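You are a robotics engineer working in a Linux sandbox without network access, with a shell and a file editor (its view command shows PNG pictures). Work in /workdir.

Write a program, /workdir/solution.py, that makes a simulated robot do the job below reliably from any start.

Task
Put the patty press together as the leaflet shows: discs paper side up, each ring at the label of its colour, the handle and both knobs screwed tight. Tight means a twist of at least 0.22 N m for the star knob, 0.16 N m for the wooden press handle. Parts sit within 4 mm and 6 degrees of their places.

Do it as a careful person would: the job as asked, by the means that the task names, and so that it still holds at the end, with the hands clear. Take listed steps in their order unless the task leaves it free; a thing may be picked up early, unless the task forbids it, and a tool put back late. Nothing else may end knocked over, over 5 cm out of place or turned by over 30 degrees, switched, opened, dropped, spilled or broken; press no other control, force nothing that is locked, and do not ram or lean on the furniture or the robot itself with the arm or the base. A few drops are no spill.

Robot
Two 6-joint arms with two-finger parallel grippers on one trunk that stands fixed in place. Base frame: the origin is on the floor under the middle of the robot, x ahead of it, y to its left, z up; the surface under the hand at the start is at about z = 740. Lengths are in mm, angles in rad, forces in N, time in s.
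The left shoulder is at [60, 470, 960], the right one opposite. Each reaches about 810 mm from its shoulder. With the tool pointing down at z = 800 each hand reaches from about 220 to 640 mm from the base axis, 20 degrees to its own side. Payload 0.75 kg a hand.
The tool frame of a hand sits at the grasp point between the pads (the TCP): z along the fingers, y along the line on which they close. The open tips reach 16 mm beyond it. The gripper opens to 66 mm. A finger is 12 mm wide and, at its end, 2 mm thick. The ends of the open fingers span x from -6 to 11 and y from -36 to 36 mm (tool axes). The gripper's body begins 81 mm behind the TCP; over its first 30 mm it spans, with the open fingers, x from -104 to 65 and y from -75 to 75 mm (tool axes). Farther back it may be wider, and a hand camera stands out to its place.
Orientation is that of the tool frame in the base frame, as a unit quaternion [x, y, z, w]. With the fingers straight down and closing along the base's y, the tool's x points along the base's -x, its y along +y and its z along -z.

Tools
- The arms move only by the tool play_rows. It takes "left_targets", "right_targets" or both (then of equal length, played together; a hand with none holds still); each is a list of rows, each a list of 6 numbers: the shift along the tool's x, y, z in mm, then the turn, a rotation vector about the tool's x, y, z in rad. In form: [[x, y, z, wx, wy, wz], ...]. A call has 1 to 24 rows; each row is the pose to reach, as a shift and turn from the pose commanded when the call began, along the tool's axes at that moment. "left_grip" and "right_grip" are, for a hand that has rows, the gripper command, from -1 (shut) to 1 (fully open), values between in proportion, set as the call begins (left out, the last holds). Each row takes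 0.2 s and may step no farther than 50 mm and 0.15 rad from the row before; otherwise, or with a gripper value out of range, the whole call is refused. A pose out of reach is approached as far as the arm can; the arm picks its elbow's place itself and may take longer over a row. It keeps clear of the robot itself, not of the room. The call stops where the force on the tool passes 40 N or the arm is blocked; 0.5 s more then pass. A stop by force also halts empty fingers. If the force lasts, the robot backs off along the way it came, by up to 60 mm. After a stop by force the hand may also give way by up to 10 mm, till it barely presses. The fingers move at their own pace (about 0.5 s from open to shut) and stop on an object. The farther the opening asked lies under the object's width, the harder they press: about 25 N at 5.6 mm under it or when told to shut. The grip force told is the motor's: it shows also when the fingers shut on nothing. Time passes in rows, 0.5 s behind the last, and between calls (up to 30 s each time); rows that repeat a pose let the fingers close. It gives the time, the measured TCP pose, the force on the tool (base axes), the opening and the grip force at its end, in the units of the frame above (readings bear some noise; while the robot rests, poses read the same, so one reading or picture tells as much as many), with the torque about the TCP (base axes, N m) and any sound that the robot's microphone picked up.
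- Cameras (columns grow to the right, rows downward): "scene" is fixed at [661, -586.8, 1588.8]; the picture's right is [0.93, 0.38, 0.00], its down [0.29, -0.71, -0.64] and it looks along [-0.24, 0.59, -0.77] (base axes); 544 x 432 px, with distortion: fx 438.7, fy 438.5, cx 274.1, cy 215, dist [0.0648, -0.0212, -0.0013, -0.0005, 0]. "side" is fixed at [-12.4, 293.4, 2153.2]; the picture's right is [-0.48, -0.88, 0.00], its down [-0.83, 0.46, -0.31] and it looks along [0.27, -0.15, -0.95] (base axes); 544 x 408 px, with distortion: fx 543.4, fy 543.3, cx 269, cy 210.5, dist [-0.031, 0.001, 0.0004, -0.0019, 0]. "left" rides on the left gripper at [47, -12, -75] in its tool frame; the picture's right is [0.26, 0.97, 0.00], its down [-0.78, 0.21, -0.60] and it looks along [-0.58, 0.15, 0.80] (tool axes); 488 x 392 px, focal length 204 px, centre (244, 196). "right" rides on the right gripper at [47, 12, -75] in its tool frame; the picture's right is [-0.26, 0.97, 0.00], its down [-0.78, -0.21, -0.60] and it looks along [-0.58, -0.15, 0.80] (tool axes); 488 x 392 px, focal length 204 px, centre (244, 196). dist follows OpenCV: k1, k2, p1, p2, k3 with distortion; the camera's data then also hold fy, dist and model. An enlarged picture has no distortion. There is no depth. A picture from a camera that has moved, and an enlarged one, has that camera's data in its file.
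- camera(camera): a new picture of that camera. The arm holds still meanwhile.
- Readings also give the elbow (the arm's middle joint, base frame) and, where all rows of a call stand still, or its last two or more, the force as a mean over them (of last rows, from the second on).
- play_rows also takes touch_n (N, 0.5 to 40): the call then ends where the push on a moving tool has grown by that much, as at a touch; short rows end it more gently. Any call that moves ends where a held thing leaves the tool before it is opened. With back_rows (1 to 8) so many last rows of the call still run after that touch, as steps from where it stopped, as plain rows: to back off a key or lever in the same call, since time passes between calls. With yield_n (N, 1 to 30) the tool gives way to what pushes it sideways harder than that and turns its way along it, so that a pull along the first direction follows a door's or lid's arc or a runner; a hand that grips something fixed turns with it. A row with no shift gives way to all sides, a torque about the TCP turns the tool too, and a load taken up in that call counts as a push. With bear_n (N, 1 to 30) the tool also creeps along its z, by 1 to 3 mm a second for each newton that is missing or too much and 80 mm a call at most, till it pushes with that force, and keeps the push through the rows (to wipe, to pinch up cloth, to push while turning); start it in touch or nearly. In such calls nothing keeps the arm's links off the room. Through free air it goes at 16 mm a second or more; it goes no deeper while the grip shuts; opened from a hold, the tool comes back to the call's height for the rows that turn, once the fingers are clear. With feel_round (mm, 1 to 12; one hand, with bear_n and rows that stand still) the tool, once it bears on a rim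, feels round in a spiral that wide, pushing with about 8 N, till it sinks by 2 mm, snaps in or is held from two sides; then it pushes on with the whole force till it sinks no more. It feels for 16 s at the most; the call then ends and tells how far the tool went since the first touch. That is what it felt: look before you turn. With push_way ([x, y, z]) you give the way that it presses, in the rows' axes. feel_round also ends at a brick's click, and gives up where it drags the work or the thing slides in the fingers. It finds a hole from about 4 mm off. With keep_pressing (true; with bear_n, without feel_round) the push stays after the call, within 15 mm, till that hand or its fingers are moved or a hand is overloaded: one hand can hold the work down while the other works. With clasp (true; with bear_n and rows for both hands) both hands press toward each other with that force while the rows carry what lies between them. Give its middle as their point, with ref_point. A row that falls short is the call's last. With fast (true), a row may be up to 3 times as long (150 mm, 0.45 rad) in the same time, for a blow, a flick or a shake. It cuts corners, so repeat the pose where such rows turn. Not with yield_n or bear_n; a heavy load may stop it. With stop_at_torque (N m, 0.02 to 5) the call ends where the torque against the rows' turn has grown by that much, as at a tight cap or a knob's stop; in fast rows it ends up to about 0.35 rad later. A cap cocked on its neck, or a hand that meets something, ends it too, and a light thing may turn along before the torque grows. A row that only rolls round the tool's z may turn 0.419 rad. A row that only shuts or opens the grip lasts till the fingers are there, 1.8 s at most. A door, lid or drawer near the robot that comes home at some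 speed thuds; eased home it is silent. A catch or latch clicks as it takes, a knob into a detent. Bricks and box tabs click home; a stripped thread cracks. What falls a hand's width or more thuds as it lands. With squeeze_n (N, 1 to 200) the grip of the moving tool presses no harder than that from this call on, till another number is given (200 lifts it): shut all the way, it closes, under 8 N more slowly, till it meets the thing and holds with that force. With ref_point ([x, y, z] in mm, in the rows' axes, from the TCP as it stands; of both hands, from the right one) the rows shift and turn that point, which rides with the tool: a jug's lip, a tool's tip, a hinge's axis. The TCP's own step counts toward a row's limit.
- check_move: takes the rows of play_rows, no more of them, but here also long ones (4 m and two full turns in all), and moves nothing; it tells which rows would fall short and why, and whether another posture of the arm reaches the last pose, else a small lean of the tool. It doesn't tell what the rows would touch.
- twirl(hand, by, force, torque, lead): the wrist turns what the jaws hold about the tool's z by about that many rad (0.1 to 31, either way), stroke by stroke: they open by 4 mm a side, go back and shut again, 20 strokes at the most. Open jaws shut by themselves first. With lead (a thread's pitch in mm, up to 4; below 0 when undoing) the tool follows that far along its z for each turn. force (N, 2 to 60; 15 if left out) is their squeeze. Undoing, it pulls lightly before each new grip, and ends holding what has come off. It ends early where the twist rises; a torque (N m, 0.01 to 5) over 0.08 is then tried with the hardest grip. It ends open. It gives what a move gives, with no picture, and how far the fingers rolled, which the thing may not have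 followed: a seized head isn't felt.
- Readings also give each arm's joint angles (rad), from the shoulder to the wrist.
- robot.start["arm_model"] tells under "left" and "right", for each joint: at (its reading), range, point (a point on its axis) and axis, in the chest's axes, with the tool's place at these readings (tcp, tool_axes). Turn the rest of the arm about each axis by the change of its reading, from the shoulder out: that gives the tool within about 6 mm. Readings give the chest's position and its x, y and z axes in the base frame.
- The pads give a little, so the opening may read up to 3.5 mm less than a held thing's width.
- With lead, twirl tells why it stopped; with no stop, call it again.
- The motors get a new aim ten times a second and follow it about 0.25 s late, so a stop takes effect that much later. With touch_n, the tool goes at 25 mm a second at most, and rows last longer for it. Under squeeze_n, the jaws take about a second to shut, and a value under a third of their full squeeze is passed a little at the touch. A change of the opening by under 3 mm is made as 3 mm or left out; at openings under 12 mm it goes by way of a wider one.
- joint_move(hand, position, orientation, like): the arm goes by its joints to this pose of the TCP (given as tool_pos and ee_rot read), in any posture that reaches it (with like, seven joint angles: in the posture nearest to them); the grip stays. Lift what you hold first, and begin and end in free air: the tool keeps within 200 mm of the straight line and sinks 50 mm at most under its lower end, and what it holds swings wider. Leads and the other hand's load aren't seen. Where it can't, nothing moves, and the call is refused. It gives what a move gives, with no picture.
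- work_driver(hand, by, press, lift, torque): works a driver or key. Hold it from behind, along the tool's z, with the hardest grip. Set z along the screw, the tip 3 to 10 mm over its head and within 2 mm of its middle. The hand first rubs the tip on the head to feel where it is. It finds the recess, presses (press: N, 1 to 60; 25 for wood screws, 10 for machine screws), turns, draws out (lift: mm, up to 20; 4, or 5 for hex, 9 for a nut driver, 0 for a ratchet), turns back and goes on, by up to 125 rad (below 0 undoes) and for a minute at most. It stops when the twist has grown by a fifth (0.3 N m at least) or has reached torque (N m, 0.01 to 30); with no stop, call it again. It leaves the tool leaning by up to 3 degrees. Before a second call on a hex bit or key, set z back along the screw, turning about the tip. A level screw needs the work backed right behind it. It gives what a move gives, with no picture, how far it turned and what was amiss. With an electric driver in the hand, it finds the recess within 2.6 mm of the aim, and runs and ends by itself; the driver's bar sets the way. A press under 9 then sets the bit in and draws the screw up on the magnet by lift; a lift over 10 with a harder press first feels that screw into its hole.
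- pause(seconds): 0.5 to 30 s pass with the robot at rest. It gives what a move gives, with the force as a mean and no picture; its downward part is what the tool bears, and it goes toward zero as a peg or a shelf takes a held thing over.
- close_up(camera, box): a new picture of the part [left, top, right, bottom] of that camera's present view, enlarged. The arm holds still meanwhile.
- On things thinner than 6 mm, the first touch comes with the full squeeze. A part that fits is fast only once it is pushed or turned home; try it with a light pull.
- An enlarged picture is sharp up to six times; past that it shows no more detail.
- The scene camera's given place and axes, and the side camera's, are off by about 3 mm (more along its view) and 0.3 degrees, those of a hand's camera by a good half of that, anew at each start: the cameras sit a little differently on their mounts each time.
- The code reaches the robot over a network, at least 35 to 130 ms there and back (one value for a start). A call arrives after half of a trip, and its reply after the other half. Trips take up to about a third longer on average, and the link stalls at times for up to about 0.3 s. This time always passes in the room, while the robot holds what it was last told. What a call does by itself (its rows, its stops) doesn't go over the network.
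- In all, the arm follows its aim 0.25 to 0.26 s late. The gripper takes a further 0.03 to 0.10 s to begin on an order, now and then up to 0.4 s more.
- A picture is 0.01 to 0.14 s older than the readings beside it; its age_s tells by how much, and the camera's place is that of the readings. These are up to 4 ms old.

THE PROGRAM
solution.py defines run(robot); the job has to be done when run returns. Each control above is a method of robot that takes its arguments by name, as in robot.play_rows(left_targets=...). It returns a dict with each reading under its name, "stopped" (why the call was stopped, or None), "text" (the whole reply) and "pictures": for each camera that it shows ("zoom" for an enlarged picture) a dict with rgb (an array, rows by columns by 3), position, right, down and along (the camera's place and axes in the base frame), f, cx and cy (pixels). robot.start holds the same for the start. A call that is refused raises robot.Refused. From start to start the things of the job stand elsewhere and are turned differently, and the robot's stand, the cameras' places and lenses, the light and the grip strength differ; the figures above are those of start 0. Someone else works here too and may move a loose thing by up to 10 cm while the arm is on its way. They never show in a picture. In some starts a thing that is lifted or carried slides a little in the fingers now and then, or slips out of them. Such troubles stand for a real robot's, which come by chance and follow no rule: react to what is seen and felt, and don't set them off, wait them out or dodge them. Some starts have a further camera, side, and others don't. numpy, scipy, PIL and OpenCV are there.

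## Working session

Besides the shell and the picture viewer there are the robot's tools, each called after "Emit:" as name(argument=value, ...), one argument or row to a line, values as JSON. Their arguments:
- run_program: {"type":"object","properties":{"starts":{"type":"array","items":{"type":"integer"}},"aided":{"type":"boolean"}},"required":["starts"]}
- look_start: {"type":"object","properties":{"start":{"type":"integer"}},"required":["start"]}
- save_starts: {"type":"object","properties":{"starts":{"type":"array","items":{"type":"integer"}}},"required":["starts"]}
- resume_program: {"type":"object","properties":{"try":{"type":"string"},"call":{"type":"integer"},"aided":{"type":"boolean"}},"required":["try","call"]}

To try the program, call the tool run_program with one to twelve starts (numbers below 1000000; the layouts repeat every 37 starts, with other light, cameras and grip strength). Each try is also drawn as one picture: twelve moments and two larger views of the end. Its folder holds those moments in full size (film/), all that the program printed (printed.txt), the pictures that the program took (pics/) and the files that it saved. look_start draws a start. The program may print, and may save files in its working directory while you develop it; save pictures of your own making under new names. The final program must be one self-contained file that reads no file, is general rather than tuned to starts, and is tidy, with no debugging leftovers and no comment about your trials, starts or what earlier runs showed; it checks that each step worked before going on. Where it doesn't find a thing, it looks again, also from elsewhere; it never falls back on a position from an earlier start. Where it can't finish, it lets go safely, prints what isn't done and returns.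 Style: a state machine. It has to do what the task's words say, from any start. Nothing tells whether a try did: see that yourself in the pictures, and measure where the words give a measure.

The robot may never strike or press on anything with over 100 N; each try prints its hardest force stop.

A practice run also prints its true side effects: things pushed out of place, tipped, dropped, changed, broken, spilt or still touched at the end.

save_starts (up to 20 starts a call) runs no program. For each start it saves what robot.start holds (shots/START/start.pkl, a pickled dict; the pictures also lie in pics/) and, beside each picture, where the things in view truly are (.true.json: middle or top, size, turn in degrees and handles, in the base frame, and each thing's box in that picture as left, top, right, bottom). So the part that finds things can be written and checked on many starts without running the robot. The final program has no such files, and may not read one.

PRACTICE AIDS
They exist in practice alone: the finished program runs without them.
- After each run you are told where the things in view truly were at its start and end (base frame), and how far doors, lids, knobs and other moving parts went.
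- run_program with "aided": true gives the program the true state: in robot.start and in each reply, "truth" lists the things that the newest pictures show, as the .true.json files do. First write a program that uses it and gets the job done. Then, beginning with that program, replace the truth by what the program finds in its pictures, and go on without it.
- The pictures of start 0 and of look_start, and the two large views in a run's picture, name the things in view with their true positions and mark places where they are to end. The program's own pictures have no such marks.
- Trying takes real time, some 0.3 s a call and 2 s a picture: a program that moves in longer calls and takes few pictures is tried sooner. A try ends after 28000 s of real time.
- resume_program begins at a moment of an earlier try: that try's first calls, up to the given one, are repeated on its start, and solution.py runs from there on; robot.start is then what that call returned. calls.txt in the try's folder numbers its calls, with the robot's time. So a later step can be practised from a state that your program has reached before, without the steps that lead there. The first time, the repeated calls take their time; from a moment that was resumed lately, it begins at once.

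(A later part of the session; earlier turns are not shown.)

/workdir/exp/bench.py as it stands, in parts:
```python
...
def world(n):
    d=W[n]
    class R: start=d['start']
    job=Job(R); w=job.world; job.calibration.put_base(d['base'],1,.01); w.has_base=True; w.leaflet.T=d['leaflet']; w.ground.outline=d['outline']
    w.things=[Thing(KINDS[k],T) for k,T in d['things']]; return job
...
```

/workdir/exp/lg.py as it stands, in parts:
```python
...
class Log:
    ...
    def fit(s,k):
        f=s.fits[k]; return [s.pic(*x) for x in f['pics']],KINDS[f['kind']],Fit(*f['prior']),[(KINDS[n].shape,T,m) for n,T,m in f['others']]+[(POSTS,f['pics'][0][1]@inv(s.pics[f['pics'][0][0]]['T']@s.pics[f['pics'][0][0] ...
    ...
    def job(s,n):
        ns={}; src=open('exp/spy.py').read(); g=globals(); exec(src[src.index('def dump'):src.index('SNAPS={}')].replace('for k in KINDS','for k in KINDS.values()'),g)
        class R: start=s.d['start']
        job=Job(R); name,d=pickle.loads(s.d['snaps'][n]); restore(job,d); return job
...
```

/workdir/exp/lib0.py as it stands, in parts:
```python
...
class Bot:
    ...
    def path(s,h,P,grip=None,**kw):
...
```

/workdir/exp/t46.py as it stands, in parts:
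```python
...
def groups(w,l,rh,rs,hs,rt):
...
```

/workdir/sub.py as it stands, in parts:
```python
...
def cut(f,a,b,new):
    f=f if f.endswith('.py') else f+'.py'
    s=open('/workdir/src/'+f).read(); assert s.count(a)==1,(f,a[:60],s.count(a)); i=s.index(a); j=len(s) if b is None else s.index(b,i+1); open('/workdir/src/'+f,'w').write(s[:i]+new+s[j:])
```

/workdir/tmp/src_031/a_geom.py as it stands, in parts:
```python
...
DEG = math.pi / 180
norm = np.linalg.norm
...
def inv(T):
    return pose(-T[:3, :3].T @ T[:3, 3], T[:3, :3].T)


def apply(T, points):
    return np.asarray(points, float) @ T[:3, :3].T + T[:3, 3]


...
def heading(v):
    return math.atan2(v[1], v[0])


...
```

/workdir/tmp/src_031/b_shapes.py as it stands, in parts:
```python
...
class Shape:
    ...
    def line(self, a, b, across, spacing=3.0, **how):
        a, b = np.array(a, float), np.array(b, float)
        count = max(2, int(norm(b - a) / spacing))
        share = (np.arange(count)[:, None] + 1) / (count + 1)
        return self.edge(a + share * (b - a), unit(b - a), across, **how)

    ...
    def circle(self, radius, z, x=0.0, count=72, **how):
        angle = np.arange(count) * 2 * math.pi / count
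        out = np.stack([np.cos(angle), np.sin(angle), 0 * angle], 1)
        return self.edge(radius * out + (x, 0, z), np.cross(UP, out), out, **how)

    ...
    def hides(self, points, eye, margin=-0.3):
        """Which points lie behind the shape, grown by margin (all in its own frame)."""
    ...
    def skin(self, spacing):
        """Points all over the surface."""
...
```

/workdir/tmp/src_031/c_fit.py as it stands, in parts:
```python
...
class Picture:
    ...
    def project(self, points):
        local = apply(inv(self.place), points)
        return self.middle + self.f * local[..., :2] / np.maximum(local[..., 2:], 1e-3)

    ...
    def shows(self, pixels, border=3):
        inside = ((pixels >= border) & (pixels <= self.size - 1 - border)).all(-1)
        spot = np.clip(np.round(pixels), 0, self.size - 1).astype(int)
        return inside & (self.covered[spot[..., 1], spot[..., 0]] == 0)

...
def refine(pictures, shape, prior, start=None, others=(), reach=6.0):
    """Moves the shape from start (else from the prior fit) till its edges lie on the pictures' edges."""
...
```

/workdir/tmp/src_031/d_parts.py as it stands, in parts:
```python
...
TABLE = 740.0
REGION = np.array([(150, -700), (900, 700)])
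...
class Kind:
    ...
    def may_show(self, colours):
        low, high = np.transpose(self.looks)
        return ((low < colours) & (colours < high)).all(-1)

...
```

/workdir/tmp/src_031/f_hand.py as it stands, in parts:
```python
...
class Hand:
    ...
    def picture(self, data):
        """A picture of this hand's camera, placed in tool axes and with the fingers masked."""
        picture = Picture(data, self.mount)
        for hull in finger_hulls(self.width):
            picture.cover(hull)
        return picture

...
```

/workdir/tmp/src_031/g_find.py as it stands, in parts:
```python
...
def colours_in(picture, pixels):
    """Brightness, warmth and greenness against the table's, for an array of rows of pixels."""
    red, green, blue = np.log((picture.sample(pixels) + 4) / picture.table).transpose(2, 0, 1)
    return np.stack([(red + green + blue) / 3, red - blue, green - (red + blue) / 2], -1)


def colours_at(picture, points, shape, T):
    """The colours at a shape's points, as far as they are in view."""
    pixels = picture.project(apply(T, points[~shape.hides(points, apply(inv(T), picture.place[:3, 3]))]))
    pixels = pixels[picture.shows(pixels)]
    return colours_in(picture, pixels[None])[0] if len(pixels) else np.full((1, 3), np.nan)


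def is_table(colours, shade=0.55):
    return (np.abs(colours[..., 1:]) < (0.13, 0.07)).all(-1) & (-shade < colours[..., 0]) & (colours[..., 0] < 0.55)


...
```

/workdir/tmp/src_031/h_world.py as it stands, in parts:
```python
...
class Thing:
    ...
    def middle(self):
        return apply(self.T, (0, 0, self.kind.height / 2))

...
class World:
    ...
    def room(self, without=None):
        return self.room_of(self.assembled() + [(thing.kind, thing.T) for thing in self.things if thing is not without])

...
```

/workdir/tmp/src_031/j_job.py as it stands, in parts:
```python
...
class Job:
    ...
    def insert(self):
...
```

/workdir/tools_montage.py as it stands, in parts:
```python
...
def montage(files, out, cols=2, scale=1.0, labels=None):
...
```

```bash
cd /workdir && cat > exp/lost.py <<'E'
import sys; sys.path.insert(0,'exp')
from lg import *
run,word,n0=sys.argv[1],sys.argv[2],int(sys.argv[3])
L=Log(run); rows=[]
for i,e in enumerate(L.pics):
    if e['n']<n0 or e['data']['f']>210 or not e['truth']: continue
    for t in e['truth']:
        if word in t['name']:
            rows.append((i,e['n'],e['tag'],t['name'],t['centre'],t['tilt'],t.get('box')))
for r in rows[:40]: print(r)
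print(L.pics[-1]['truth'][0])
E
./py exp/lost.py 031_start9 follower 800 | cut -c1-200 | head -50; sed -n 358,400p runs/031_start9/notes.txt | cut -c1-160
```

```text
(135, 823, 'recover follower at ', 'press follower', [525.0, -55.0, 781.0], 0, None)
(135, 823, 'recover follower at ', 'press follower', [453.0, 83.0, 758.0], 180, None)
(135, 823, 'recover follower at ', 'press follower', [723.0, 264.0, 758.0], 0, None)
(136, 826, 'inspect follower at ', 'press follower', [525.0, -55.0, 781.0], 0, None)
(136, 826, 'inspect follower at ', 'press follower', [453.0, 83.0, 758.0], 180, None)
(136, 826, 'inspect follower at ', 'press follower', [723.0, 264.0, 758.0], 0, None)
(138, 828, 'inspect follower at ', 'press follower', [525.0, -55.0, 781.0], 0, None)
(138, 828, 'inspect follower at ', 'press follower', [453.0, 83.0, 758.0], 180, None)
(138, 828, 'inspect follower at ', 'press follower', [723.0, 264.0, 758.0], 0, None)
(139, 836, 'inspect follower at ', 'press follower', [525.0, -55.0, 781.0], 0, None)
(139, 836, 'inspect follower at ', 'press follower', [453.0, 83.0, 758.0], 180, None)
(139, 836, 'inspect follower at ', 'press follower', [723.0, 264.0, 758.0], 0, None)
(141, 838, 'inspect follower at ', 'press follower', [525.0, -55.0, 781.0], 0, None)
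(141, 838, 'inspect follower at ', 'press follower', [453.0, 83.0, 758.0], 180, None)
(141, 838, 'inspect follower at ', 'press follower', [723.0, 264.0, 758.0], 0, None)
(143, 842, 'inspect follower at ', 'press follower', [525.0, -55.0, 781.0], 0, None)
(143, 842, 'inspect follower at ', 'press follower', [453.0, 83.0, 758.0], 180, None)
(143, 842, 'inspect follower at ', 'press follower', [723.0, 264.0, 758.0], 0, None)
(145, 844, 'inspect follower at ', 'press follower', [525.0, -55.0, 781.0], 0, None)
(145, 844, 'inspect follower at ', 'press follower', [453.0, 83.0, 758.0], 180, None)
(145, 844, 'inspect follower at ', 'press follower', [723.0, 264.0, 758.0], 0, None)
(146, 847, 'search follower at ', 'press follower', [525.0, -55.0, 781.0], 0, None)
(146, 847, 'search follower at ', 'press follower', [453.0, 83.0, 758.0], 180, None)
(146, 847, 'search follower at ', 'press follower', [723.0, 264.0, 758.0], 0, None)
(147, 851, 'search follower at ', 'press follower', [525.0, -55.0, 781.0], 0, None)
(147, 851, 'search follower at ', 'press follower', [453.0, 83.0, 758.0], 180, None)
(147, 851, 'search follower at ', 'press follower', [723.0, 264.0, 758.0], 0, None)
(148, 854, 'search follower at ', 'press follower', [525.0, -55.0, 781.0], 0, None)
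(148, 854, 'search follower at ', 'press follower', [453.0, 83.0, 758.0], 180, None)
(148, 854, 'search follower at ', 'press follower', [723.0, 264.0, 758.0], 0, None)
(149, 857, 'search follower at ', 'press follower', [525.0, -55.0, 781.0], 0, None)
(149, 857, 'search follower at ', 'press follower', [453.0, 83.0, 758.0], 180, None)
(149, 857, 'search follower at ', 'press follower', [723.0, 264.0, 758.0], 0, None)
(150, 860, 'search follower at ', 'press follower', [525.0, -55.0, 781.0], 0, None)
(150, 860, 'search follower at ', 'press follower', [453.0, 83.0, 758.0], 180, None)
(150, 860, 'search follower at ', 'press follower', [723.0, 264.0, 758.0], 0, None)
(151, 863, 'search follower at ', 'press follower', [525.0, -55.0, 781.0], 0, None)
(151, 863, 'search follower at ', 'press follower', [453.0, 83.0, 758.0], 180, None)
(151, 863, 'search follower at ', 'press follower', [723.0, 264.0, 758.0], 0, None)
(152, 866, 'search follower at ', 'press follower', [525.0, -55.0, 781.0], 0, None)
{'name': 'patty press base', 'centre': [516.0, -134.0, 797.0], 'size': [320.0, 96.0, 114.0], 'yaw': -91.0, 'tilt': 0, 'foot_top_z': [740.0, 854.0]}
   DROP travel follower [425.3  12.3 809.6] [-145.   -98.1   55.6]
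   TROUBLE the held thing left the tool
[812] recover follower at  t=868 cpu=74 real=1488
   fit134 track_base base sup 0.87 n 348 [-0.   0.1 -0.3  0.   0.  -0. ]
[823] choose follower at  t=878 cpu=76 real=1503
[823] inspect follower at  t=878 cpu=76 real=1503
   fit135 track_base base sup 0.99 n 342 [ 0.1 -1.2 -1.2 -0.2  0.4 -0.2]
      base err [-1.7 -0.4  0. ] tilt 0 
   fit136 find_on_press follower sup 0.54 n 51 [ 0.3 -1.   6.4  1.3 -0.4 -0.9]
   fit137 find_on_press follower sup 0.46 n 64 [ 0.4  1.   1.6 -0.6  0.6  0.5]
   fit138 find_on_press follower sup 0.48 n 79 [-0.8 -0.1  1.3  0.2  0.5 -0. ]
   fit139 find_on_press follower sup 0.52 n 66 [-4.8 -0.4  0.7  0.2  3.8 -0.4]
   fit140 find_on_press follower sup 0.62 n 63 [-2.7  2.7  1.7 -2.   5.4  1.7]
   fit141 find_on_press follower sup 0.56 n 54 [-0.3 -0.3  0.9  1.4 -1.3 -0.3]
   fit142 find_on_press follower sup 0.52 n 77 [-1.2  2.   3.6 -0.8 -0.1  0.3]
   fit143 find_on_press follower sup 0.54 n 58 [ 0.1 -1.   1.  -1.4  2.   0.4]
   fit144 find_on_press follower sup 0.57 n 66 [-1.6 -0.4  0.9 -0.3 -2.6 -0.5]
   fit145 find_on_press follower sup 0.54 n 82 [-2.4  0.2  3.9 -0.   0.   0.1]
   fit146 find_on_press follower sup 0.45 n 49 [ 0.2  3.6 -1.5  1.1  0.9  0.6]
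   fit147 track_base base sup 0.97 n 375 [-0.1 -0.  -0.  -0.   0.1 -0. ]
   fit148 track_base base sup 1.00 n 349 [-1.2  0.4 -0.6  0.1  0.1  0.1]
      base err [-2.  -0.5  0. ] tilt 0 
   fit149 find_on_press follower sup 0.43 n 66 [-1.4 -2.5 -0.2  0.1  0.2 -0.2]
   fit150 find_on_press follower sup 0.48 n 90 [-1.8 -0.2  2.9 -0.4 -0.3 -0. ]
   fit151 find_on_press follower sup 0.47 n 101 [-1.9 -0.1  2.6 -0.1 -0.3 -0. ]
   fit152 find_on_press follower sup 0.31 n 51 [-1.4  3.6 -1.8  1.7  1.1  0.1]
   fit153 find_on_press follower sup 0.25 n 50 [ 2.7  2.4  2.1  0.5 -1.3  0. ]
   fit154 find_on_press follower sup 0.47 n 102 [ 0.8  0.5  3.6  0.6 -4.9  0. ]
   fit155 find_on_press follower sup 0.24 n 46 [ 0.7  0.   1.5 -0.5  1.6 -0.1]
   fit156 find_on_press follower sup 0.50 n 110 [-0.9 -0.4  1.  -0.5  1.8  0. ]
   fit157 find_on_press follower sup 0.38 n 77 [ 2.7  0.  -4.5  1.2 -5.5 -0.5]
   fit158 find_on_press follower sup 0.20 n 37 [-0.7 -0.  -1.2 -0.   2.2  0.5]
   fit159 find_on_press follower sup 0.51 n 108 [ 3.   1.5  1.2  1.9 -4.4 -0.3]
   fit160 track_base base sup 1.00 n 403 [-0.1 -0.  -0.  -0.  -0.   0. ]
   fit161 confirmed spring sup 0.49 n 111 [  -4.5   -1.6   -0.8 -134.9   40.2   -0.6]
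   fit162 confirmed spring sup 0.41 n 99 [-1.2 -1.1  1.3 49.3 14.1  0.2]
   fit163 track_base base sup 1.00 n 218 [-0.   0.1 -0.4 -0.   0.   0.1]
      base err [-2.1 -0.5  0. ] tilt 0 
   fit164 find_on_press follower sup 0.34 n 51 [-3.  -0.2  2.1  1.1 -0.3 -0.4]
   fit165 find_on_press follower sup 0.47 n 88 [-0.6  1.3  2.5 -0.2 -0.2  0. ]
   fit166 find_on_press follower sup 0.46 n 101 [-0.6  1.3  2.3 -0.9  0.2  0.2]
   fit167 find_on_press follower sup 0.39 n 68 [  0.2  -0.6 -13.    2.8   2.3  -0.1]
   fit168 find_on_press follower sup 0.29 n 58 [-0.2 -1.7 -7.8  1.9  0.3 -0.1]
```

```bash
cd /workdir && for s in 4 5 13; do echo "== $s"; n=$(grep -n "DROP.*sleeve" runs/031_start$s/notes.txt | cut -d: -f1); tail -n +$n runs/031_start$s/notes.txt | grep -v "find_on_press\|track_base" | cut -c1-150 | tail -22;  ./py exp/lost.py 031_start$s sleeve 1 >/dev/null; done; cat > exp/last.py <<'E'
import sys; sys.path.insert(0,'exp')
from lg import *
for run,word in zip(sys.argv[1::2],sys.argv[2::2]):
    L=Log(run); seen={}
    for e in L.pics[-30:]:
        for t in e['truth'] or []:
            if word in t['name']: seen[tuple(t['centre'])]=t
    print(run,[(t['centre'],t['tilt'],t['yaw']) for t in seen.values()], 'base',L.pics[-1]['base'][:2,3],heading(L.pics[-1]['base'][:,0])/DEG)
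E
./py exp/last.py 031_start4 sleeve 031_start5 sleeve 031_start13 sleeve 031_start19 spring 031_start11 follower 031_start12 handle
```

```text
== 4
   DROP travel sleeve [ 544.4 -209.4  838.5] [200.4   5.   84.5]
   SOUND 1068 heard: thud
   TROUBLE the held thing left the tool
[1070] recover sleeve on th t=1122 cpu=106 real=1973
   fit212 confirmed sleeve sup 0.92 n 94 [ 0.5  0.9 -1.7 -0.2  1.  -0.5]
[1081] choose sleeve on th t=1130 cpu=108 real=1987
[1081] inspect sleeve on th t=1130 cpu=108 real=1987
      base err [ 2.3 -2.2  0. ] tilt 0 
[1086] choose sleeve on th t=1136 cpu=112 real=2004
[1086] search sleeve on th t=1136 cpu=112 real=2004
   fit238 confirmed spring sup 0.47 n 48 [  -3.1   -0.9   -0.3 -164.5   23.5    2.2]
   fit239 confirmed bar sup 0.98 n 23 [-0.2  0.   0.2 -0.1 -0.5 -0.1]
[1148] choose sleeve on th t=1261 cpu=149 real=2168
[1148] search sleeve on th t=1261 cpu=149 real=2169
   fit259 confirmed spring sup 0.50 n 97 [  0.4  -2.3   1.1 -22.5 -30.9  -0.1]
   fit260 confirmed spring sup 0.56 n 98 [-1.7 -3.  -1.6  6.6 10.9 -0.3]
   fit262 confirmed spring sup 0.86 n 216 [  -0.4   -0.3    3.     0.5   -0.2 -153. ]
   fit263 confirmed spring sup 0.64 n 155 [  8.4   0.5   0.2   0.6  -0.3 -89.2]
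[1204] choose sleeve on th t=1372 cpu=186 real=2320
[1204] finish sleeve on th t=1372 cpu=186 real=2320
== 5
   DROP lift sleeve [ 537.  -210.3  768.8] [216.    7.3  14.8]
   TROUBLE the held thing left the tool
[703] recover sleeve on th t=741 cpu=69 real=1323
   fit146 confirmed sleeve sup 0.86 n 43 [ 0.7 -1.8 -2.  -0.4  0.5  3.2]
[713] choose sleeve on th t=748 cpu=71 real=1337
[713] inspect sleeve on th t=748 cpu=71 real=1337
      base err [-2.4 -5.2  0. ] tilt 0 
[717] choose sleeve on th t=755 cpu=73 real=1345
   plan sleeve left -55 5.9 2.7 [543.4 112.4 769.7] None
[717] approach sleeve on th t=755 cpu=73 real=1345
[725] choose sleeve on th t=775 cpu=76 real=1370
[725] search sleeve on th t=775 cpu=77 real=1372
   fit175 confirmed spring sup 0.33 n 62 [  -3.4   -0.5    0.2  -96.7 -102.2   -2.3]
   fit180 confirmed sleeve sup 0.87 n 76 [-0.3 -0.1  0.7  0.1 -0.1 -0.3]
   fit181 confirmed spring sup 0.84 n 163 [ -0.3  -1.1   1.8   1.1  -0.  155.9]
[785] choose sleeve on th t=902 cpu=119 real=1574
[785] search sleeve on th t=902 cpu=120 real=1576
[845] choose sleeve on th t=1030 cpu=160 real=1772
[845] finish sleeve on th t=1030 cpu=162 real=1774
== 13
   plan sleeve right 58 0.9 3.6 [ 465.1 -261.8  751. ] None
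[1210] approach sleeve on th t=1289 cpu=152 real=2257
[1214] choose sleeve on th t=1295 cpu=154 real=2266
   plan sleeve right -95 0.9 0.8 [ 467.  -260.8  751. ] [ 515.7 -219.1  751. ]
[1214] approach sleeve on th t=1295 cpu=156 real=2268
[1218] grasp sleeve on th t=1304 cpu=159 real=2281
      come_down_to 4 calls [-0.4 -0.7 -1.4 -0.   0.   0.1]
   fit240 locate sleeve sup 0.90 n 144 [ 0.3  0.1 -0.4 -0.4 -0.2  0.1]
      at [ 477.3 -281.4  750.6] [-231.8  -51.7   -3.4] err [ 4.3 -0.7 -0.6] tilt 90
      lower 7 calls [ 0.2  0.3 -0.  -0.1 -0.1  0.1] [-202.6  -36.9   -3. ] 0.5 0.7 1.4 0.3 0.1 0.3 0.4 
   fit241 see_held sleeve sup 0.90 n 129 [-0.3 -0.5  0.  -0.1 -0.1  0.5]
      held [-31.4  -0.4   4.5] w 20.8 err [ 4.9 -0.9 -0.1] tilt 90
[1237] carry sleeve on th t=1320 cpu=159 real=2301
[1240] set_down sleeve on th t=1329 cpu=159 real=2313
   fit242 see_held sleeve sup 0.91 n 131 [-0.  -0.1  0.1  0.  -0.1 -0.3]
      held [-31.4  -0.3   4.6] w 20.8 err [ 5.7  0.3 -0.8] tilt 91
      come_down_to 5 calls [-0.4  0.5  0.   0.  -0.1  0.2]
   fit244 see_held sleeve sup 0.90 n 130 [-0.  -0.1  0.   0.   0.  -0.1]
      held [-31.4  -0.2   4.6] w 20.8 err [ 5.4  0.5 -1. ] tilt 90
      lower 7 calls [-0.8 -1.3 -0.5  0.1  0.5  0.2] [-167.9  -90.4   -3.5] 1.1 0.7 0.8 1.5 1.0 1.7 1.6 
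[1264] choose sleeve on th t=1348 cpu=161 real=2342
[1264] finish sleeve on th t=1348 cpu=161 real=2342
031_start4 [([575.0, -176.0, 751.0], 90, 102.0), ([510.0, 129.0, 777.0], 0, 39.0)] base [523.35 -10.39] -85.42623355144924
031_start5 [([592.0, -206.0, 763.0], 0, -91.0), ([504.0, -237.0, 751.0], 90, 129.0)] base [527.67   5.9 ] -89.46383966514804
031_start13 [([369.0, -253.0, 767.0], 91, 177.0), ([421.0, -187.0, 777.0], 0, 163.0), ([374.0, -254.0, 751.0], 90, 176.0), ([374.0, -254.0, 782.0], 90, 176.0), ([459.0, -264.0, 822.0], 89, 27.0), ([461.0, -263.0, 766.0], 90, 25.0), ([461.0, -262.0, 751.0], 90, 26.0), ([458.0, -263.0, 780.0], 90, 27.0), ([509.0, -242.0, 824.0], 90, 176.0), ([509.0, -242.0, 766.0], 90, 176.0), ([509.0, -243.0, 751.0], 90, 176.0), ([507.0, -244.0, 780.0], 90, 176.0), ([462.0, -260.0, 824.0], 89, 27.0), ([460.0, -262.0, 766.0], 91, 26.0), ([463.0, -260.0, 751.0], 90, 26.0), ([462.0, -260.0, 780.0], 90, 26.0), ([509.0, -244.0, 823.0], 91, 176.0), ([509.0, -243.0, 766.0], 90, 175.0)] base [427.09 -49.22] 89.64725300245229
031_start19 [([553.0, -313.0, 749.0], 90, 121.0), ([557.0, -231.0, 755.0], 0, -9.0)] base [463.88 -88.86] -95.87617040031712
031_start11 [([484.0, -56.0, 781.0], 0, 84.0), ([581.0, 93.0, 758.0], 116, -100.0), ([480.0, 18.0, 781.0], 0, -54.0)] base [485.56 -59.7 ] -88.05559946971067
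031_start12 [] base [514.39 -20.66] -91.29754987339513
```

```bash
cd /workdir && cat > exp/map.py <<'E'
import sys; sys.path.insert(0,'exp')
from lg import *
def mapof(job,marks=()):
    w=job.world; r=w.room(); h=r.maps[0]
    im=cv2.applyColorMap(np.clip((h-TABLE)*2.2,0,255).astype(np.uint8),cv2.COLORMAP_BONE)
    px=lambda p:(int((p[1]-REGION[0][1])/2),int((p[0]-REGION[0][0])/2))
    cv2.polylines(im,[np.array([px(p) for p in w.ground.outline])],True,(255,128,0),1)
    for t in w.things:
        cv2.circle(im,px(t.middle),2,(0,255,0) if t.stands else (0,0,255),-1)
        if not t.stands: cv2.line(im,px(apply(t.T,(0,0,0))),px(apply(t.T,(0,0,t.kind.height))),(0,0,255),2)
    for m in marks: cv2.circle(im,px(m),3,(0,255,255),1)
    return im[::-1,::-1][60:,80:620].copy()
if __name__=='__main__':
    ims=[]
    for run in sys.argv[1:]:
        L=Log(run); job=L.job(max(L.d['snaps'])); ims.append(mapof(job))
        print(run,[(t.kind.name,*t.middle[:2].astype(int).tolist(),bool(t.stands)) for t in job.world.things])
    montage(ims,'tmp/m.png',2,1,sys.argv[1:])
E
./py exp/map.py 031_start4 031_start5 031_start13 031_start19 031_start37 031_start16
```

```text
031_start4 [('bar', 397, 1, True), ('knob', 395, -206, True), ('knob', 307, -222, True), ('handle', 426, -364, False), ('spring', 585, -271, True), ('sleeve', 577, -178, False), ('spring', 633, -251, True)]
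031_start5 [('bar', 397, 6, True), ('spring', 452, -274, True), ('knob', 345, -289, True), ('sleeve', 587, -208, True), ('knob', 351, -391, True), ('handle', 515, -382, False), ('sleeve', 543, 112, False), ('sleeve', 497, -239, False), ('spring', 487, -218, True)]
031_start13 [('spring', 545, -358, True), ('bar', 309, -38, True), ('handle', 461, -364, False), ('knob', 309, -268, True), ('knob', 339, -342, True), ('spring', 484, -431, True), ('sleeve', 513, -241, False)]
031_start19 [('knob', 460, -359, True), ('spring', 566, -221, True), ('knob', 415, -437, True), ('spring', 472, 37, True)]
031_start37 [('sleeve', 377, -222, True), ('handle', 433, -264, False), ('bar', 327, 0, True), ('spring', 499, -222, True), ('spring', 268, -165, True), ('knob', 331, -378, True), ('knob', 314, -230, True)]
031_start16 [('knob', 479, -350, True), ('knob', 313, -297, True)]
```

View /workdir/tmp/m.png

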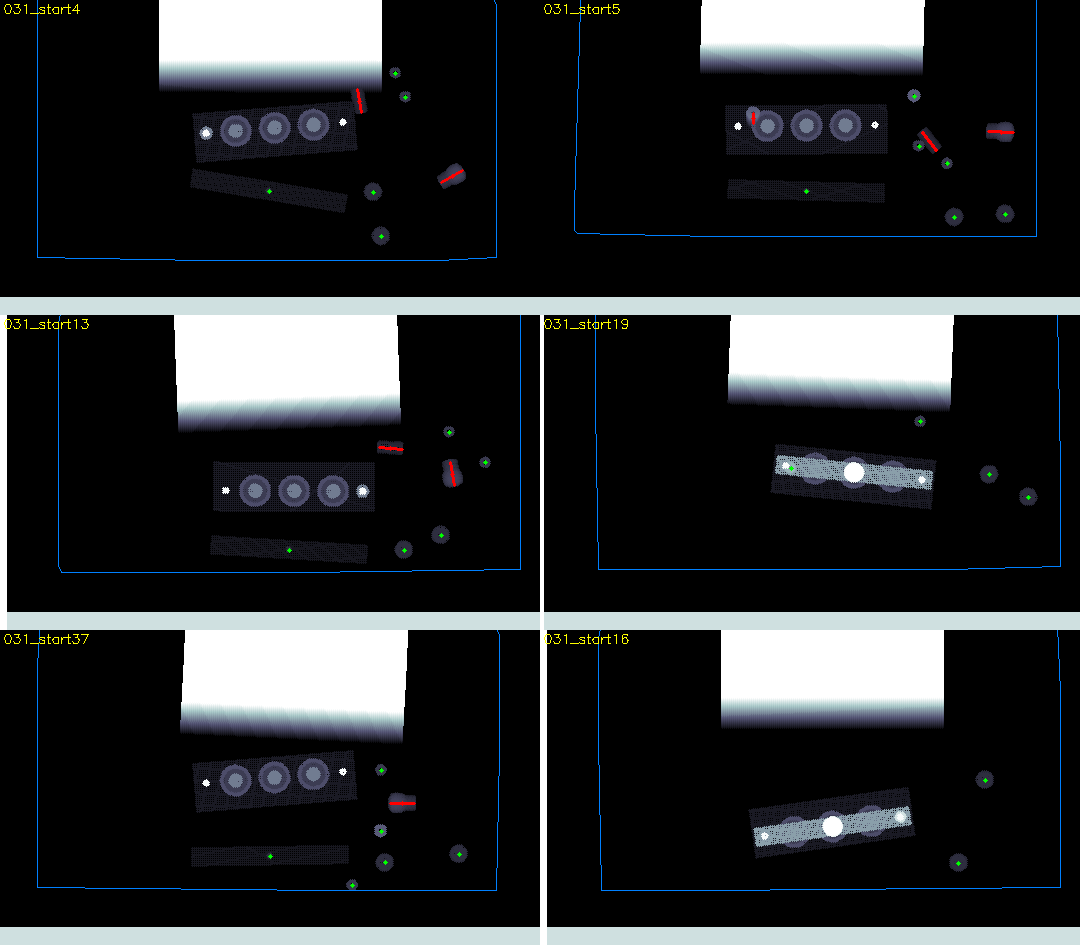

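```bash
cd /workdir && cat > exp/onpress.py <<'E'
import sys; sys.path.insert(0,'exp')
from lg import *
import itertools
rows=[]
for d in sorted(glob.glob('runs/03[01]_*')+glob.glob('runs/029_*')):
    if not os.path.exists(d+'/log.pkl'): continue
    L=Log(d[5:]); groups={}
    for k,f in enumerate(L.fits):
        if f['by'] in('find_on_press','<listcomp>') and L.pics[f['pics'][0][0]]['tag'].startswith('inspect'): groups.setdefault(f['pics'][0][0],[]).append(k)
    for i,ks in groups.items():
        e=L.pics[i]; out=[]
        for k in ks:
            ps,kind,prior,others,f=L.fit(k)
            if f['support']<kind.sure-.05: continue
            g=refine(ps,kind.shape,prior,f['T'],others,2.5)
            m=apply(g.T,(0,0,kind.height/2)); c=[t for t in e['truth'] or [] if all(w in t['name'].split() for w in kind.name.split())]
            dist=min([norm(m-t['centre']) for t in c],default=99)
            pts=kind.skin[~kind.shape.hides(kind.skin,apply(inv(g.T),ps[0].place[:3,3]))]
            P=apply(g.T,pts); keep=np.ones(len(P),bool)
            for o,pl,mg in others: keep&=~o.hides(apply(inv(pl),P),apply(inv(pl),ps[0].place[:3,3]),mg)
            px=ps[0].project(P[keep]); px=px[ps[0].shows(px)]
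            col=colours_in(ps[0],px[None])[0] if len(px) else np.zeros((1,3))
            out.append((g.support,'   fit%d %s sup %.2f weak %.2f n %3d shown %.2f  dist %3d  col %s share %.2f'%(k,kind.name,g.support,g.weakest,g.count,g.shown,dist,np.median(col,0),kind.may_show(col).mean())))
        if out:
            print(d[5:],'p%d'%i)
            for o in sorted(out)[::-1][:2]: print(o[1])
E
./py exp/onpress.py
```

```text
031_start11 p140
   fit154 follower sup 0.58 weak 0.50 n  76 shown 0.62  dist  79  col [-0.84  0.77  0.35] share 0.10
031_start12 p75
   fit84 red ring sup 0.95 weak 0.91 n 221 shown 0.75  dist   1  col [-0.76  1.15 -0.41] share 0.71
   fit86 red ring sup 0.95 weak 0.91 n 220 shown 0.75  dist   1  col [-0.76  1.15 -0.41] share 0.71
031_start12 p158
   fit185 bar sup 0.98 weak 0.95 n 229 shown 0.61  dist   1  col [ 0.41  0.39 -0.05] share 0.86
   fit182 bar sup 0.98 weak 0.95 n 229 shown 0.61  dist   1  col [ 0.41  0.39 -0.05] share 0.86
031_start13 p141
   fit173 sleeve sup 0.62 weak 0.48 n  86 shown 0.81  dist 106  col [ 0.64  0.38 -0.05] share 0.00
   fit174 sleeve sup 0.61 weak 0.53 n  97 shown 0.94  dist  98  col [ 0.68  0.38 -0.05] share 0.00
031_start16 p95
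   fit102 follower sup 0.93 weak 0.90 n 162 shown 0.80  dist   2  col [ 0.31  0.35 -0.04] share 0.87
   fit98 follower sup 0.92 weak 0.89 n 161 shown 0.80  dist   2  col [ 0.31  0.35 -0.04] share 0.87
031_start16 p147
   fit162 bar sup 0.99 weak 0.87 n 204 shown 0.54  dist   2  col [ 0.88  0.32 -0.06] share 0.99
   fit167 bar sup 0.99 weak 0.88 n 202 shown 0.53  dist   2  col [ 0.88  0.32 -0.06] share 0.99
031_start19 p210
   fit230 spring sup 0.57 weak 0.55 n 144 shown 0.97  dist 283  col [ 0.27  0.47 -0.04] share 0.16
   fit231 spring sup 0.56 weak 0.52 n 119 shown 0.90  dist 282  col [ 0.29  0.47 -0.04] share 0.15
031_start37 p122
   fit125 sleeve sup 0.65 weak 0.51 n  72 shown 0.65  dist 294  col [-0.09  0.37 -0.05] share 0.17
   fit123 sleeve sup 0.65 weak 0.50 n  81 shown 0.73  dist 290  col [ 0.27  0.37 -0.05] share 0.07
031_start37 p128
   fit145 sleeve sup 0.70 weak 0.51 n  89 shown 0.74  dist 294  col [ 0.64  0.37 -0.05] share 0.04
   fit146 sleeve sup 0.69 weak 0.52 n  89 shown 0.75  dist 297  col [ 0.41  0.38 -0.05] share 0.13
031_start37 p134
   fit181 sleeve sup 0.64 weak 0.62 n  87 shown 0.80  dist 294  col [ 0.56  0.39 -0.05] share 0.00
   fit178 sleeve sup 0.60 weak 0.50 n  66 shown 0.64  dist 301  col [-0.31  0.51 -0.11] share 0.00
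031_start37 p137
   fit195 sleeve sup 0.67 weak 0.47 n 109 shown 1.00  dist 268  col [ 0.43  0.38 -0.05] share 0.00
   fit197 sleeve sup 0.66 weak 0.63 n 110 shown 1.00  dist 271  col [ 0.57  0.39 -0.05] share 0.01
031_start37 p143
   fit222 sleeve sup 0.66 weak 0.47 n  69 shown 0.60  dist 307  col [ 0.04  0.41 -0.06] share 0.00
   fit217 sleeve sup 0.61 weak 0.53 n  73 shown 0.69  dist 302  col [-0.44  0.55 -0.12] share 0.00
031_start37 p146
   fit234 sleeve sup 0.68 weak 0.65 n 113 shown 1.00  dist 269  col [ 0.44  0.39 -0.05] share 0.00
   fit236 sleeve sup 0.67 weak 0.62 n 111 shown 1.00  dist 270  col [ 0.52  0.38 -0.05] share 0.00
031_start37 p152
   fit261 sleeve sup 0.61 weak 0.53 n  70 shown 0.66  dist 303  col [-0.27  0.48 -0.1 ] share 0.00
   fit258 sleeve sup 0.58 weak 0.51 n  91 shown 0.93  dist 299  col [ 0.42  0.39 -0.05] share 0.00
031_start37 p155
   fit278 sleeve sup 0.65 weak 0.59 n 108 shown 1.00  dist 270  col [ 0.52  0.38 -0.05] share 0.00
   fit281 sleeve sup 0.62 weak 0.60 n 103 shown 1.00  dist 273  col [ 0.53  0.38 -0.05] share 0.01
031_start37 p161
   fit299 sleeve sup 0.64 weak 0.55 n  67 shown 0.60  dist 308  col [-0.69  0.74 -0.22] share 0.00
   fit303 sleeve sup 0.63 weak 0.57 n  72 shown 0.66  dist 302  col [-0.33  0.61 -0.16] share 0.00
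031_start37 p164
   fit316 sleeve sup 0.65 weak 0.58 n 110 shown 1.00  dist 268  col [ 0.57  0.38 -0.05] share 0.00
   fit319 sleeve sup 0.62 weak 0.56 n 102 shown 1.00  dist 269  col [ 0.46  0.38 -0.05] share 0.00
031_start37 p170
   fit339 sleeve sup 0.67 weak 0.59 n  76 shown 0.65  dist 300  col [-0.46  0.47 -0.11] share 0.00
   fit329 sleeve sup 0.60 weak 0.57 n  85 shown 0.82  dist 286  col [ 0.69  0.38 -0.05] share 0.00
031_start37 p173
   fit358 sleeve sup 0.70 weak 0.66 n 115 shown 1.00  dist 268  col [ 0.57  0.38 -0.05] share 0.00
   fit357 sleeve sup 0.68 weak 0.65 n 112 shown 1.00  dist 268  col [ 0.56  0.38 -0.05] share 0.00
031_start37 p179
   fit386 sleeve sup 0.68 weak 0.50 n  67 shown 0.57  dist 311  col [-0.    0.41 -0.07] share 0.00
   fit384 sleeve sup 0.65 weak 0.58 n  90 shown 0.81  dist 299  col [ 0.46  0.4  -0.06] share 0.00
031_start37 p182
   fit403 sleeve sup 0.71 weak 0.63 n 117 shown 1.00  dist 270  col [ 0.57  0.38 -0.05] share 0.00
   fit401 sleeve sup 0.70 weak 0.66 n 114 shown 1.00  dist 273  col [ 0.53  0.38 -0.05] share 0.01
031_start38 p119
   fit128 follower sup 0.95 weak 0.92 n 105 shown 0.51  dist  10  col [ 0.32  0.4  -0.04] share 0.80
   fit125 follower sup 0.95 weak 0.92 n 105 shown 0.51  dist  10  col [ 0.32  0.4  -0.04] share 0.81
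031_start38 p134
   fit160 sleeve sup 0.96 weak 0.49 n  49 shown 0.37  dist 389  col [-0.24  0.94 -0.01] share 0.04
   fit149 sleeve sup 0.95 weak 0.73 n  37 shown 0.24  dist 376  col [-0.28  0.26 -0.04] share 0.52
031_start38 p140
   fit179 sleeve sup 0.65 weak 0.57 n 102 shown 0.91  dist 332  col [-0.13  0.42 -0.07] share 0.00
   fit182 sleeve sup 0.56 weak 0.50 n  77 shown 0.80  dist 330  col [-0.15  0.48 -0.09] share 0.00
031_start38 p146
   fit189 sleeve sup 0.72 weak 0.55 n 100 shown 0.81  dist 369  col [ 0.67  0.34 -0.05] share 0.01
   fit199 sleeve sup 0.63 weak 0.57 n 105 shown 1.00  dist 383  col [ 0.68  0.34 -0.05] share 0.01
031_start38 p152
   fit226 sleeve sup 0.70 weak 0.50 n  96 shown 1.00  dist 379  col [ 0.34  0.47 -0.03] share 0.02
   fit215 sleeve sup 0.70 weak 0.65 n  98 shown 0.80  dist 374  col [-0.1   0.38 -0.03] share 0.24
031_start38 p158
   fit249 sleeve sup 0.65 weak 0.55 n  75 shown 0.66  dist 365  col [ 0.5   0.35 -0.05] share 0.01
   fit248 sleeve sup 0.63 weak 0.47 n  85 shown 0.78  dist 374  col [ 0.17  0.37 -0.05] share 0.00
031_start38 p166
   fit263 sleeve sup 0.73 weak 0.68 n  99 shown 0.78  dist 374  col [-0.12  0.39 -0.03] share 0.21
   fit269 sleeve sup 0.69 weak 0.66 n 107 shown 1.00  dist 374  col [ 0.39  0.47 -0.03] share 0.00
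031_start38 p172
   fit295 sleeve sup 0.65 weak 0.58 n  80 shown 0.72  dist 370  col [ 0.05  0.42 -0.04] share 0.00
   fit293 sleeve sup 0.63 weak 0.56 n 104 shown 1.00  dist 385  col [ 0.71  0.34 -0.05] share 0.02
031_start38 p178
   fit313 sleeve sup 0.69 weak 0.67 n 106 shown 1.00  dist 374  col [ 0.36  0.47 -0.03] share 0.00
   fit312 sleeve sup 0.65 weak 0.61 n  90 shown 1.00  dist 377  col [ 0.36  0.47 -0.03] share 0.00
031_start39 p134
   fit155 follower sup 0.64 weak 0.58 n  94 shown 0.68  dist  76  col [-0.07  1.28  0.15] share 0.01
   fit158 follower sup 0.62 weak 0.53 n  95 shown 0.71  dist  75  col [0.01 1.4  0.17] share 0.03
031_start4 p145
   fit177 follower sup 0.88 weak 0.84 n 123 shown 0.65  dist   3  col [ 0.19  0.37 -0.03] share 0.94
   fit176 follower sup 0.88 weak 0.84 n 123 shown 0.65  dist   3  col [ 0.19  0.37 -0.03] share 0.94
031_start4 p177
   fit224 sleeve sup 0.64 weak 0.58 n  96 shown 0.91  dist  79  col [ 0.39  0.35 -0.04] share 0.06
   fit229 sleeve sup 0.64 weak 0.58 n 102 shown 0.92  dist  86  col [ 0.64  0.35 -0.04] share 0.02
031_start5 p61
   fit70 disc sup 1.00 weak 0.99 n 185 shown 1.00  dist   6  col [ 0.24  0.53 -0.02] share 0.76
   fit68 disc sup 1.00 weak 0.99 n 185 shown 1.00  dist   6  col [ 0.25  0.53 -0.02] share 0.76
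031_start5 p129
   fit158 sleeve sup 0.88 weak 0.24 n  57 shown 0.47  dist 325  col [-0.06  0.03 -0.01] share 0.05
   fit159 sleeve sup 0.87 weak 0.25 n  55 shown 0.46  dist 322  col [-0.06  0.04 -0.01] share 0.05
031_start6 p48
   fit56 disc sup 0.98 weak 0.96 n 181 shown 1.00  dist   5  col [ 0.25  0.53 -0.03] share 0.76
   fit55 disc sup 0.98 weak 0.96 n 181 shown 1.00  dist   5  col [ 0.25  0.53 -0.03] share 0.77
031_start6 p107
   fit115 yellow ring sup 0.92 weak 0.87 n 236 shown 0.83  dist   5  col [-0.41  1.53  0.25] share 0.83
   fit117 yellow ring sup 0.91 weak 0.86 n 235 shown 0.83  dist   5  col [-0.41  1.53  0.25] share 0.83
031_start6 p177
   fit195 sleeve sup 0.65 weak 0.56 n  86 shown 0.76  dist  22  col [ 0.07  0.37 -0.05] share 0.01
   fit208 sleeve sup 0.64 weak 0.59 n 104 shown 0.97  dist  35  col [-0.    0.37 -0.05] share 0.16
031_start6 p183
   fit233 sleeve sup 0.61 weak 0.51 n  94 shown 0.90  dist  26  col [-0.05  0.41 -0.05] share 0.03
   fit227 sleeve sup 0.60 weak 0.58 n  98 shown 0.98  dist  31  col [ 0.76  0.4  -0.06] share 0.00
031_start6 p189
   fit250 sleeve sup 0.63 weak 0.60 n 104 shown 0.98  dist  34  col [ 0.47  0.38 -0.05] share 0.02
   fit239 sleeve sup 0.56 weak 0.26 n  75 shown 0.77  dist  17  col [ 0.32  0.38 -0.05] share 0.07
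031_start6 p192
   fit268 sleeve sup 0.84 weak 0.69 n  88 shown 0.61  dist  21  col [-0.73  0.34 -0.05] share 0.50
   fit271 sleeve sup 0.70 weak 0.66 n  83 shown 0.68  dist  21  col [-0.35  0.38 -0.  ] share 0.01
031_start6 p198
   fit290 sleeve sup 0.67 weak 0.65 n 109 shown 0.98  dist  26  col [ 0.32  0.37 -0.05] share 0.03
   fit291 sleeve sup 0.65 weak 0.61 n 107 shown 0.97  dist  34  col [ 0.48  0.37 -0.05] share 0.03
031_start6 p202
   fit314 sleeve sup 0.96 weak 0.91 n  87 shown 0.53  dist   7  col [-0.78  0.34 -0.05] share 0.50
   fit311 sleeve sup 0.86 weak 0.70 n  96 shown 0.65  dist  20  col [-0.69  0.34 -0.05] share 0.52
031_start6 p208
   fit334 sleeve sup 0.65 weak 0.64 n 106 shown 0.96  dist  35  col [ 0.36  0.38 -0.05] share 0.05
   fit339 sleeve sup 0.63 weak 0.55 n 104 shown 0.97  dist  49  col [ 0.55  0.38 -0.05] share 0.04
031_start6 p211
   fit351 sleeve sup 0.83 weak 0.66 n  85 shown 0.60  dist  22  col [-0.75  0.33 -0.05] share 0.59
   fit358 sleeve sup 0.64 weak 0.58 n  82 shown 0.74  dist  23  col [ 0.19  0.38 -0.05] share 0.01
031_start6 p217
   fit364 sleeve sup 0.61 weak 0.55 n  78 shown 0.74  dist  22  col [ 0.04  0.38 -0.05] share 0.01
   fit375 sleeve sup 0.60 weak 0.56 n 101 shown 1.00  dist  35  col [ 0.51  0.38 -0.05] share 0.01
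031_start6 p220
   fit395 sleeve sup 0.95 weak 0.92 n  84 shown 0.51  dist   7  col [-0.8   0.35 -0.05] share 0.49
   fit393 sleeve sup 0.83 weak 0.63 n  87 shown 0.61  dist  19  col [-0.76  0.34 -0.05] share 0.51
031_start9 p137
   fit140 follower sup 0.53 weak 0.41 n  61 shown 0.56  dist  74  col [-0.58  1.55  0.23] share 0.01
```

```bash
cd /workdir && cat > tmp/ed.py <<'E'
from sub import *
cut('src/g_find.py','def colours_at(','def is_table(','''def colours_at(picture, points, shape, T, others=()):
    """The colours at a shape's points, as far as they are in view."""
    points = apply(T, points)
    for solid, place, margin in [(shape, T, -0.3), *others]:
        points = points[~solid.hides(apply(inv(place), points), apply(inv(place), picture.place[:3, 3]), margin)]
    pixels = picture.project(points)
    pixels = pixels[picture.shows(pixels)]
    return colours_in(picture, pixels[None])[0] if len(pixels) else np.full((1, 3), np.nan)


''')
E
cat sub.py; ./py tmp/ed.py; sed -n 50,72p src/g_find.py
cat > exp/share.py <<'E'
import sys; sys.path.insert(0,'exp')
from lg import *
S={}
for d in sorted(glob.glob('runs/030_*')):
    L=Log(d[5:])
    for k,f in enumerate(L.fits):
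        if f['by']=='locate' and L.pics[f['pics'][0][0]]['tag'].startswith('verify'):
            ps,kind,prior,others,f=L.fit(k); g=refine(ps,kind.shape,prior,f['T'],others,2.5)
            col=colours_at(ps[0],kind.skin,kind.shape,g.T,others)
            S.setdefault(kind.name,[]).append((kind.may_show(col).mean(),g.shown,g.score,*np.median(col,0)))
for k,v in S.items(): print(k,len(v),'min',np.min(v,0),'med',np.median(v,0),'max',np.max(v,0)[3:])
E
./py exp/share.py
```

```text
def sub(f,a,b):
    f=f if f.endswith('.py') else f+'.py'
    s=open('/workdir/src/'+f).read(); assert s.count(a)==1,(f,a[:60],s.count(a)); open('/workdir/src/'+f,'w').write(s.replace(a,b))
def cut(f,a,b,new):
    f=f if f.endswith('.py') else f+'.py'
    s=open('/workdir/src/'+f).read(); assert s.count(a)==1,(f,a[:60],s.count(a)); i=s.index(a); j=len(s) if b is None else s.index(b,i+1); open('/workdir/src/'+f,'w').write(s[:i]+new+s[j:])
            for row, column in peaks[:most]]


def search(pictures, shape, prior, others, reach, yaws=(0.0,), starts=None):
    """The best fit within about reach pixels of the unenlarged picture; the prior may be off by any of yaws."""
    spun = [prior.T @ upright((0, 0, 0), yaw) for yaw in yaws]
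    starts = [prior.T] + sweep(pictures[0], shape, starts or spun, reach * pictures[0].f / WIDE_F, others, 3 + len(yaws) // 2)
    return max((refine(pictures, shape, Fit(min(spun, key=lambda P: apart(P, T)[1]), prior.spread), T, others, 8.0)
                for T in starts), key=lambda fit: fit.count * fit.support)


def colours_in(picture, pixels):
    """Brightness, warmth and greenness against the table's, for an array of rows of pixels."""
    red, green, blue = np.log((picture.sample(pixels) + 4) / picture.table).transpose(2, 0, 1)
    return np.stack([(red + green + blue) / 3, red - blue, green - (red + blue) / 2], -1)


def colours_at(picture, points, shape, T):
    """The colours at a shape's points, as far as they are in view."""
    pixels = picture.project(apply(T, points[~shape.hides(points, apply(inv(T), picture.place[:3, 3]))]))
    pixels = pixels[picture.shows(pixels)]
    return colours_in(picture, pixels[None])[0] if len(pixels) else np.full((1, 3), np.nan)
Traceback (most recent call last):
  File "/workdir/tmp/ed.py", line 2, in <module>
    cut('src/g_find.py','def colours_at(','def is_table(','''def colours_at(picture, points, shape, T, others=()):
    ~~~^^^^^^^^^^^^^^^^^^^^^^^^^^^^^^^^^^^^^^^^^^^^^^^^^^^^^^^^^^^^^^^^^^^^^^^^^^^^^^^^^^^^^^^^^^^^^^^^^^^^^^^^^^^
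  File "/workdir/sub.py", line 6, in cut
    s=open('/workdir/src/'+f).read(); assert s.count(a)==1,(f,a[:60],s.count(a)); i=s.index(a); j=len(s) if b is None else s.index(b,i+1); open('/workdir/src/'+f,'w').write(s[:i]+new+s[j:])
      ~~~~^^^^^^^^^^^^^^^^^^^
FileNotFoundError: [Errno 2] No such file or directory: '/workdir/src/src/g_find.py'
Traceback (most recent call last):
  File "/workdir/exp/share.py", line 9, in <module>
    col=colours_at(ps[0],kind.skin,kind.shape,g.T,others)
TypeError: colours_at() takes 4 positional arguments but 5 were given
```

```bash
cd /workdir && sed -i "s#'src/g_find.py'#'g_find'#" tmp/ed.py && ./py tmp/ed.py && ./py exp/share.py; n=$(grep -n "DROP.*spring" runs/031_start16/notes.txt | cut -d: -f1 | tail -1); tail -n +$n runs/031_start16/notes.txt | grep -v "find_on_press\|track_base" | cut -c1-150 | head -50
```

```text
disc 35 min [ 0.46  1.    0.92  0.14  0.34 -0.05] med [ 0.72  1.    0.97  0.31  0.52 -0.03] max [0.9  0.88 0.02]
red ring 11 min [ 0.61  0.75  0.87 -0.72  0.87 -0.5 ] med [ 0.76  0.86  0.99 -0.25  1.06 -0.34] max [-0.13  1.48 -0.29]
yellow ring 11 min [ 0.52  0.75  0.85 -0.59  0.9   0.08] med [ 0.69  0.88  0.96 -0.48  1.65  0.29] max [0.24 1.88 0.36]
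green ring 11 min [ 0.35  0.75  0.84 -0.83  0.32  0.17] med [ 0.48  0.87  0.97 -0.44  0.35  0.29] max [-0.11  0.42  0.44]
follower 33 min [ 0.76  0.52  0.93 -0.1   0.23 -0.07] med [ 1.    0.68  0.97  0.62  0.33 -0.03] max [ 1.06  0.44 -0.  ]
sleeve 22 min [ 0.29  0.8   0.58 -1.31  0.23 -0.06] med [ 0.61  0.84  0.85 -0.81  0.3  -0.04] max [-0.4   0.4  -0.03]
bar 11 min [ 0.86  0.5   0.97  0.2   0.3  -0.05] med [ 0.92  0.77  0.98  0.3   0.39 -0.04] max [ 0.7   0.42 -0.03]
handle 11 min [ 0.42  0.71  0.82 -1.23  0.61 -0.13] med [ 0.6   0.78  0.87 -0.81  0.68 -0.09] max [-0.64  0.91 -0.07]
spring 22 min [ 0.72  0.77  0.76 -0.38  0.3  -0.05] med [ 0.9   0.82  0.84 -0.18  0.34 -0.04] max [ 0.13  0.39 -0.03]
knob 22 min [ 0.66  1.    0.64 -1.09  0.29 -0.05] med [ 0.93  1.    0.78 -0.75  0.34 -0.03] max [-0.48  0.38 -0.03]
   DROP lift spring [ 539.2 -119.3  771.3] [ -94.1 -141.8   17.3]
   TROUBLE the held thing left the tool
[1197] recover spring on th t=1293 cpu=93 real=2766
[1208] choose spring on th t=1302 cpu=94 real=2776
[1208] inspect spring on th t=1302 cpu=94 real=2776
      base err [-1.6  3.6  0. ] tilt 0 
      base err [-1.   3.2  0. ] tilt 0 
      base err [-1.2  2.7  0. ] tilt 0 
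   fit284 confirmed spring sup 0.51 n 128 [   5.5    0.8    3.2    0.4    0.2 -153. ]
[1228] choose spring on th t=1347 cpu=124 real=2856
[1228] search spring on th t=1347 cpu=124 real=2856
[1288] choose spring on th t=1460 cpu=140 real=2971
[1288] search spring on th t=1460 cpu=140 real=2971
   fit306 confirmed spring sup 0.53 n 125 [ -3.   -3.5   0.2 125.4  25.4  -1.8]
[1301] choose spring on th t=1477 cpu=142 real=2993
   plan spring right 95 0.8 0.8 [ 517.2 -133.7  749.3] [ 505.2 -167.3  749.3]
[1301] approach spring on th t=1477 cpu=146 real=2997
[1309] grasp spring on th t=1498 cpu=147 real=3016
      come_down_to 4 calls [-0.3 -0.5 -1.4  0.1 -0.2 -0. ]
   fit308 locate spring sup 0.28 n 60 [ 0.3  0.2 -0.7 75.1 13.8 -1.3]
   fit309 locate spring sup 0.35 n 75 [ 1.5 -1.9 -2.8 75.1 15.  -0.3]
   TROUBLE the spring isn't seen where it should be
[1315] recover spring on th t=1502 cpu=148 real=3023
[1324] choose spring on th t=1511 cpu=149 real=3031
[1324] search spring on th t=1511 cpu=149 real=3031
[1382] choose spring on th t=1602 cpu=159 real=3130
[1382] search spring on th t=1602 cpu=159 real=3130
   fit338 confirmed spring sup 0.53 n 125 [-1.8 -7.4  1.1 50.3  9.5 -3.2]
[1419] choose spring on th t=1661 cpu=165 real=3191
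   plan spring right 95 1.9 0.8 [ 516.2 -131.8  749.3] [ 505.6 -167.2  749.3]
[1419] approach spring on th t=1661 cpu=169 real=3195
[1427] grasp spring on th t=1682 cpu=170 real=3213
      come_down_to 5 calls [-0.5 -0.8 -1.5 -0.2  0.3 -0.1]
   fit340 locate spring sup 0.27 n 60 [ 1.6 -3.7 -2.4 25.3  4.  -0.2]
   fit341 locate spring sup 0.37 n 80 [-0.8 -2.7 -1.  88.9 12.1 -2.2]
   TROUBLE the spring isn't seen where it should be
[1434] recover spring on th t=1686 cpu=171 real=3220
[1443] choose spring on th t=1695 cpu=172 real=3228
[1443] search spring on th t=1695 cpu=172 real=3228
   fit348 confirmed spring sup 0.38 n 99 [ 3.8 -3.3 -0.2  0.1 -0.2 13.9]
[1502] choose spring on th t=1787 cpu=182 real=3329
[1502] search spring on th t=1787 cpu=182 real=3329
   fit371 confirmed spring sup 0.57 n 133 [ -1.   -3.1  -1.3 -74.6 -18.5  -1.6]
[1538] choose spring on th t=1846 cpu=189 real=3395
   plan spring right 95 3.9 1.8 [ 516.9 -127.9  749.3] [ 311.2 -176.7  749.3]
[1538] approach spring on th t=1846 cpu=192 real=3398
[1546] grasp spring on th t=1867 cpu=193 real=3417
      come_down_to 4 calls [-0.7  0.2 -1.  -0.1  0.  -0.2]
   fit373 locate spring sup 0.27 n 56 [ -3.1  -3.3  -1.  100.9  21.3  -2.9]
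   fit374 locate spring sup 0.35 n 77 [-6.  -2.9 -3.5  0.1  0.7 -3. ]
```

```bash
cd /workdir && ./py exp/lg.py 031_start16 284 306 308 309 338 340 031_start4 259 260 && ./py exp/last.py 031_start16 spring
```

```text
031_start16 [([519.0, -134.0, 749.0], 90, 63.0), ([407.0, -183.0, 827.0], 0, 114.0)] base [385.83 -46.25] 98.07042519601193
```

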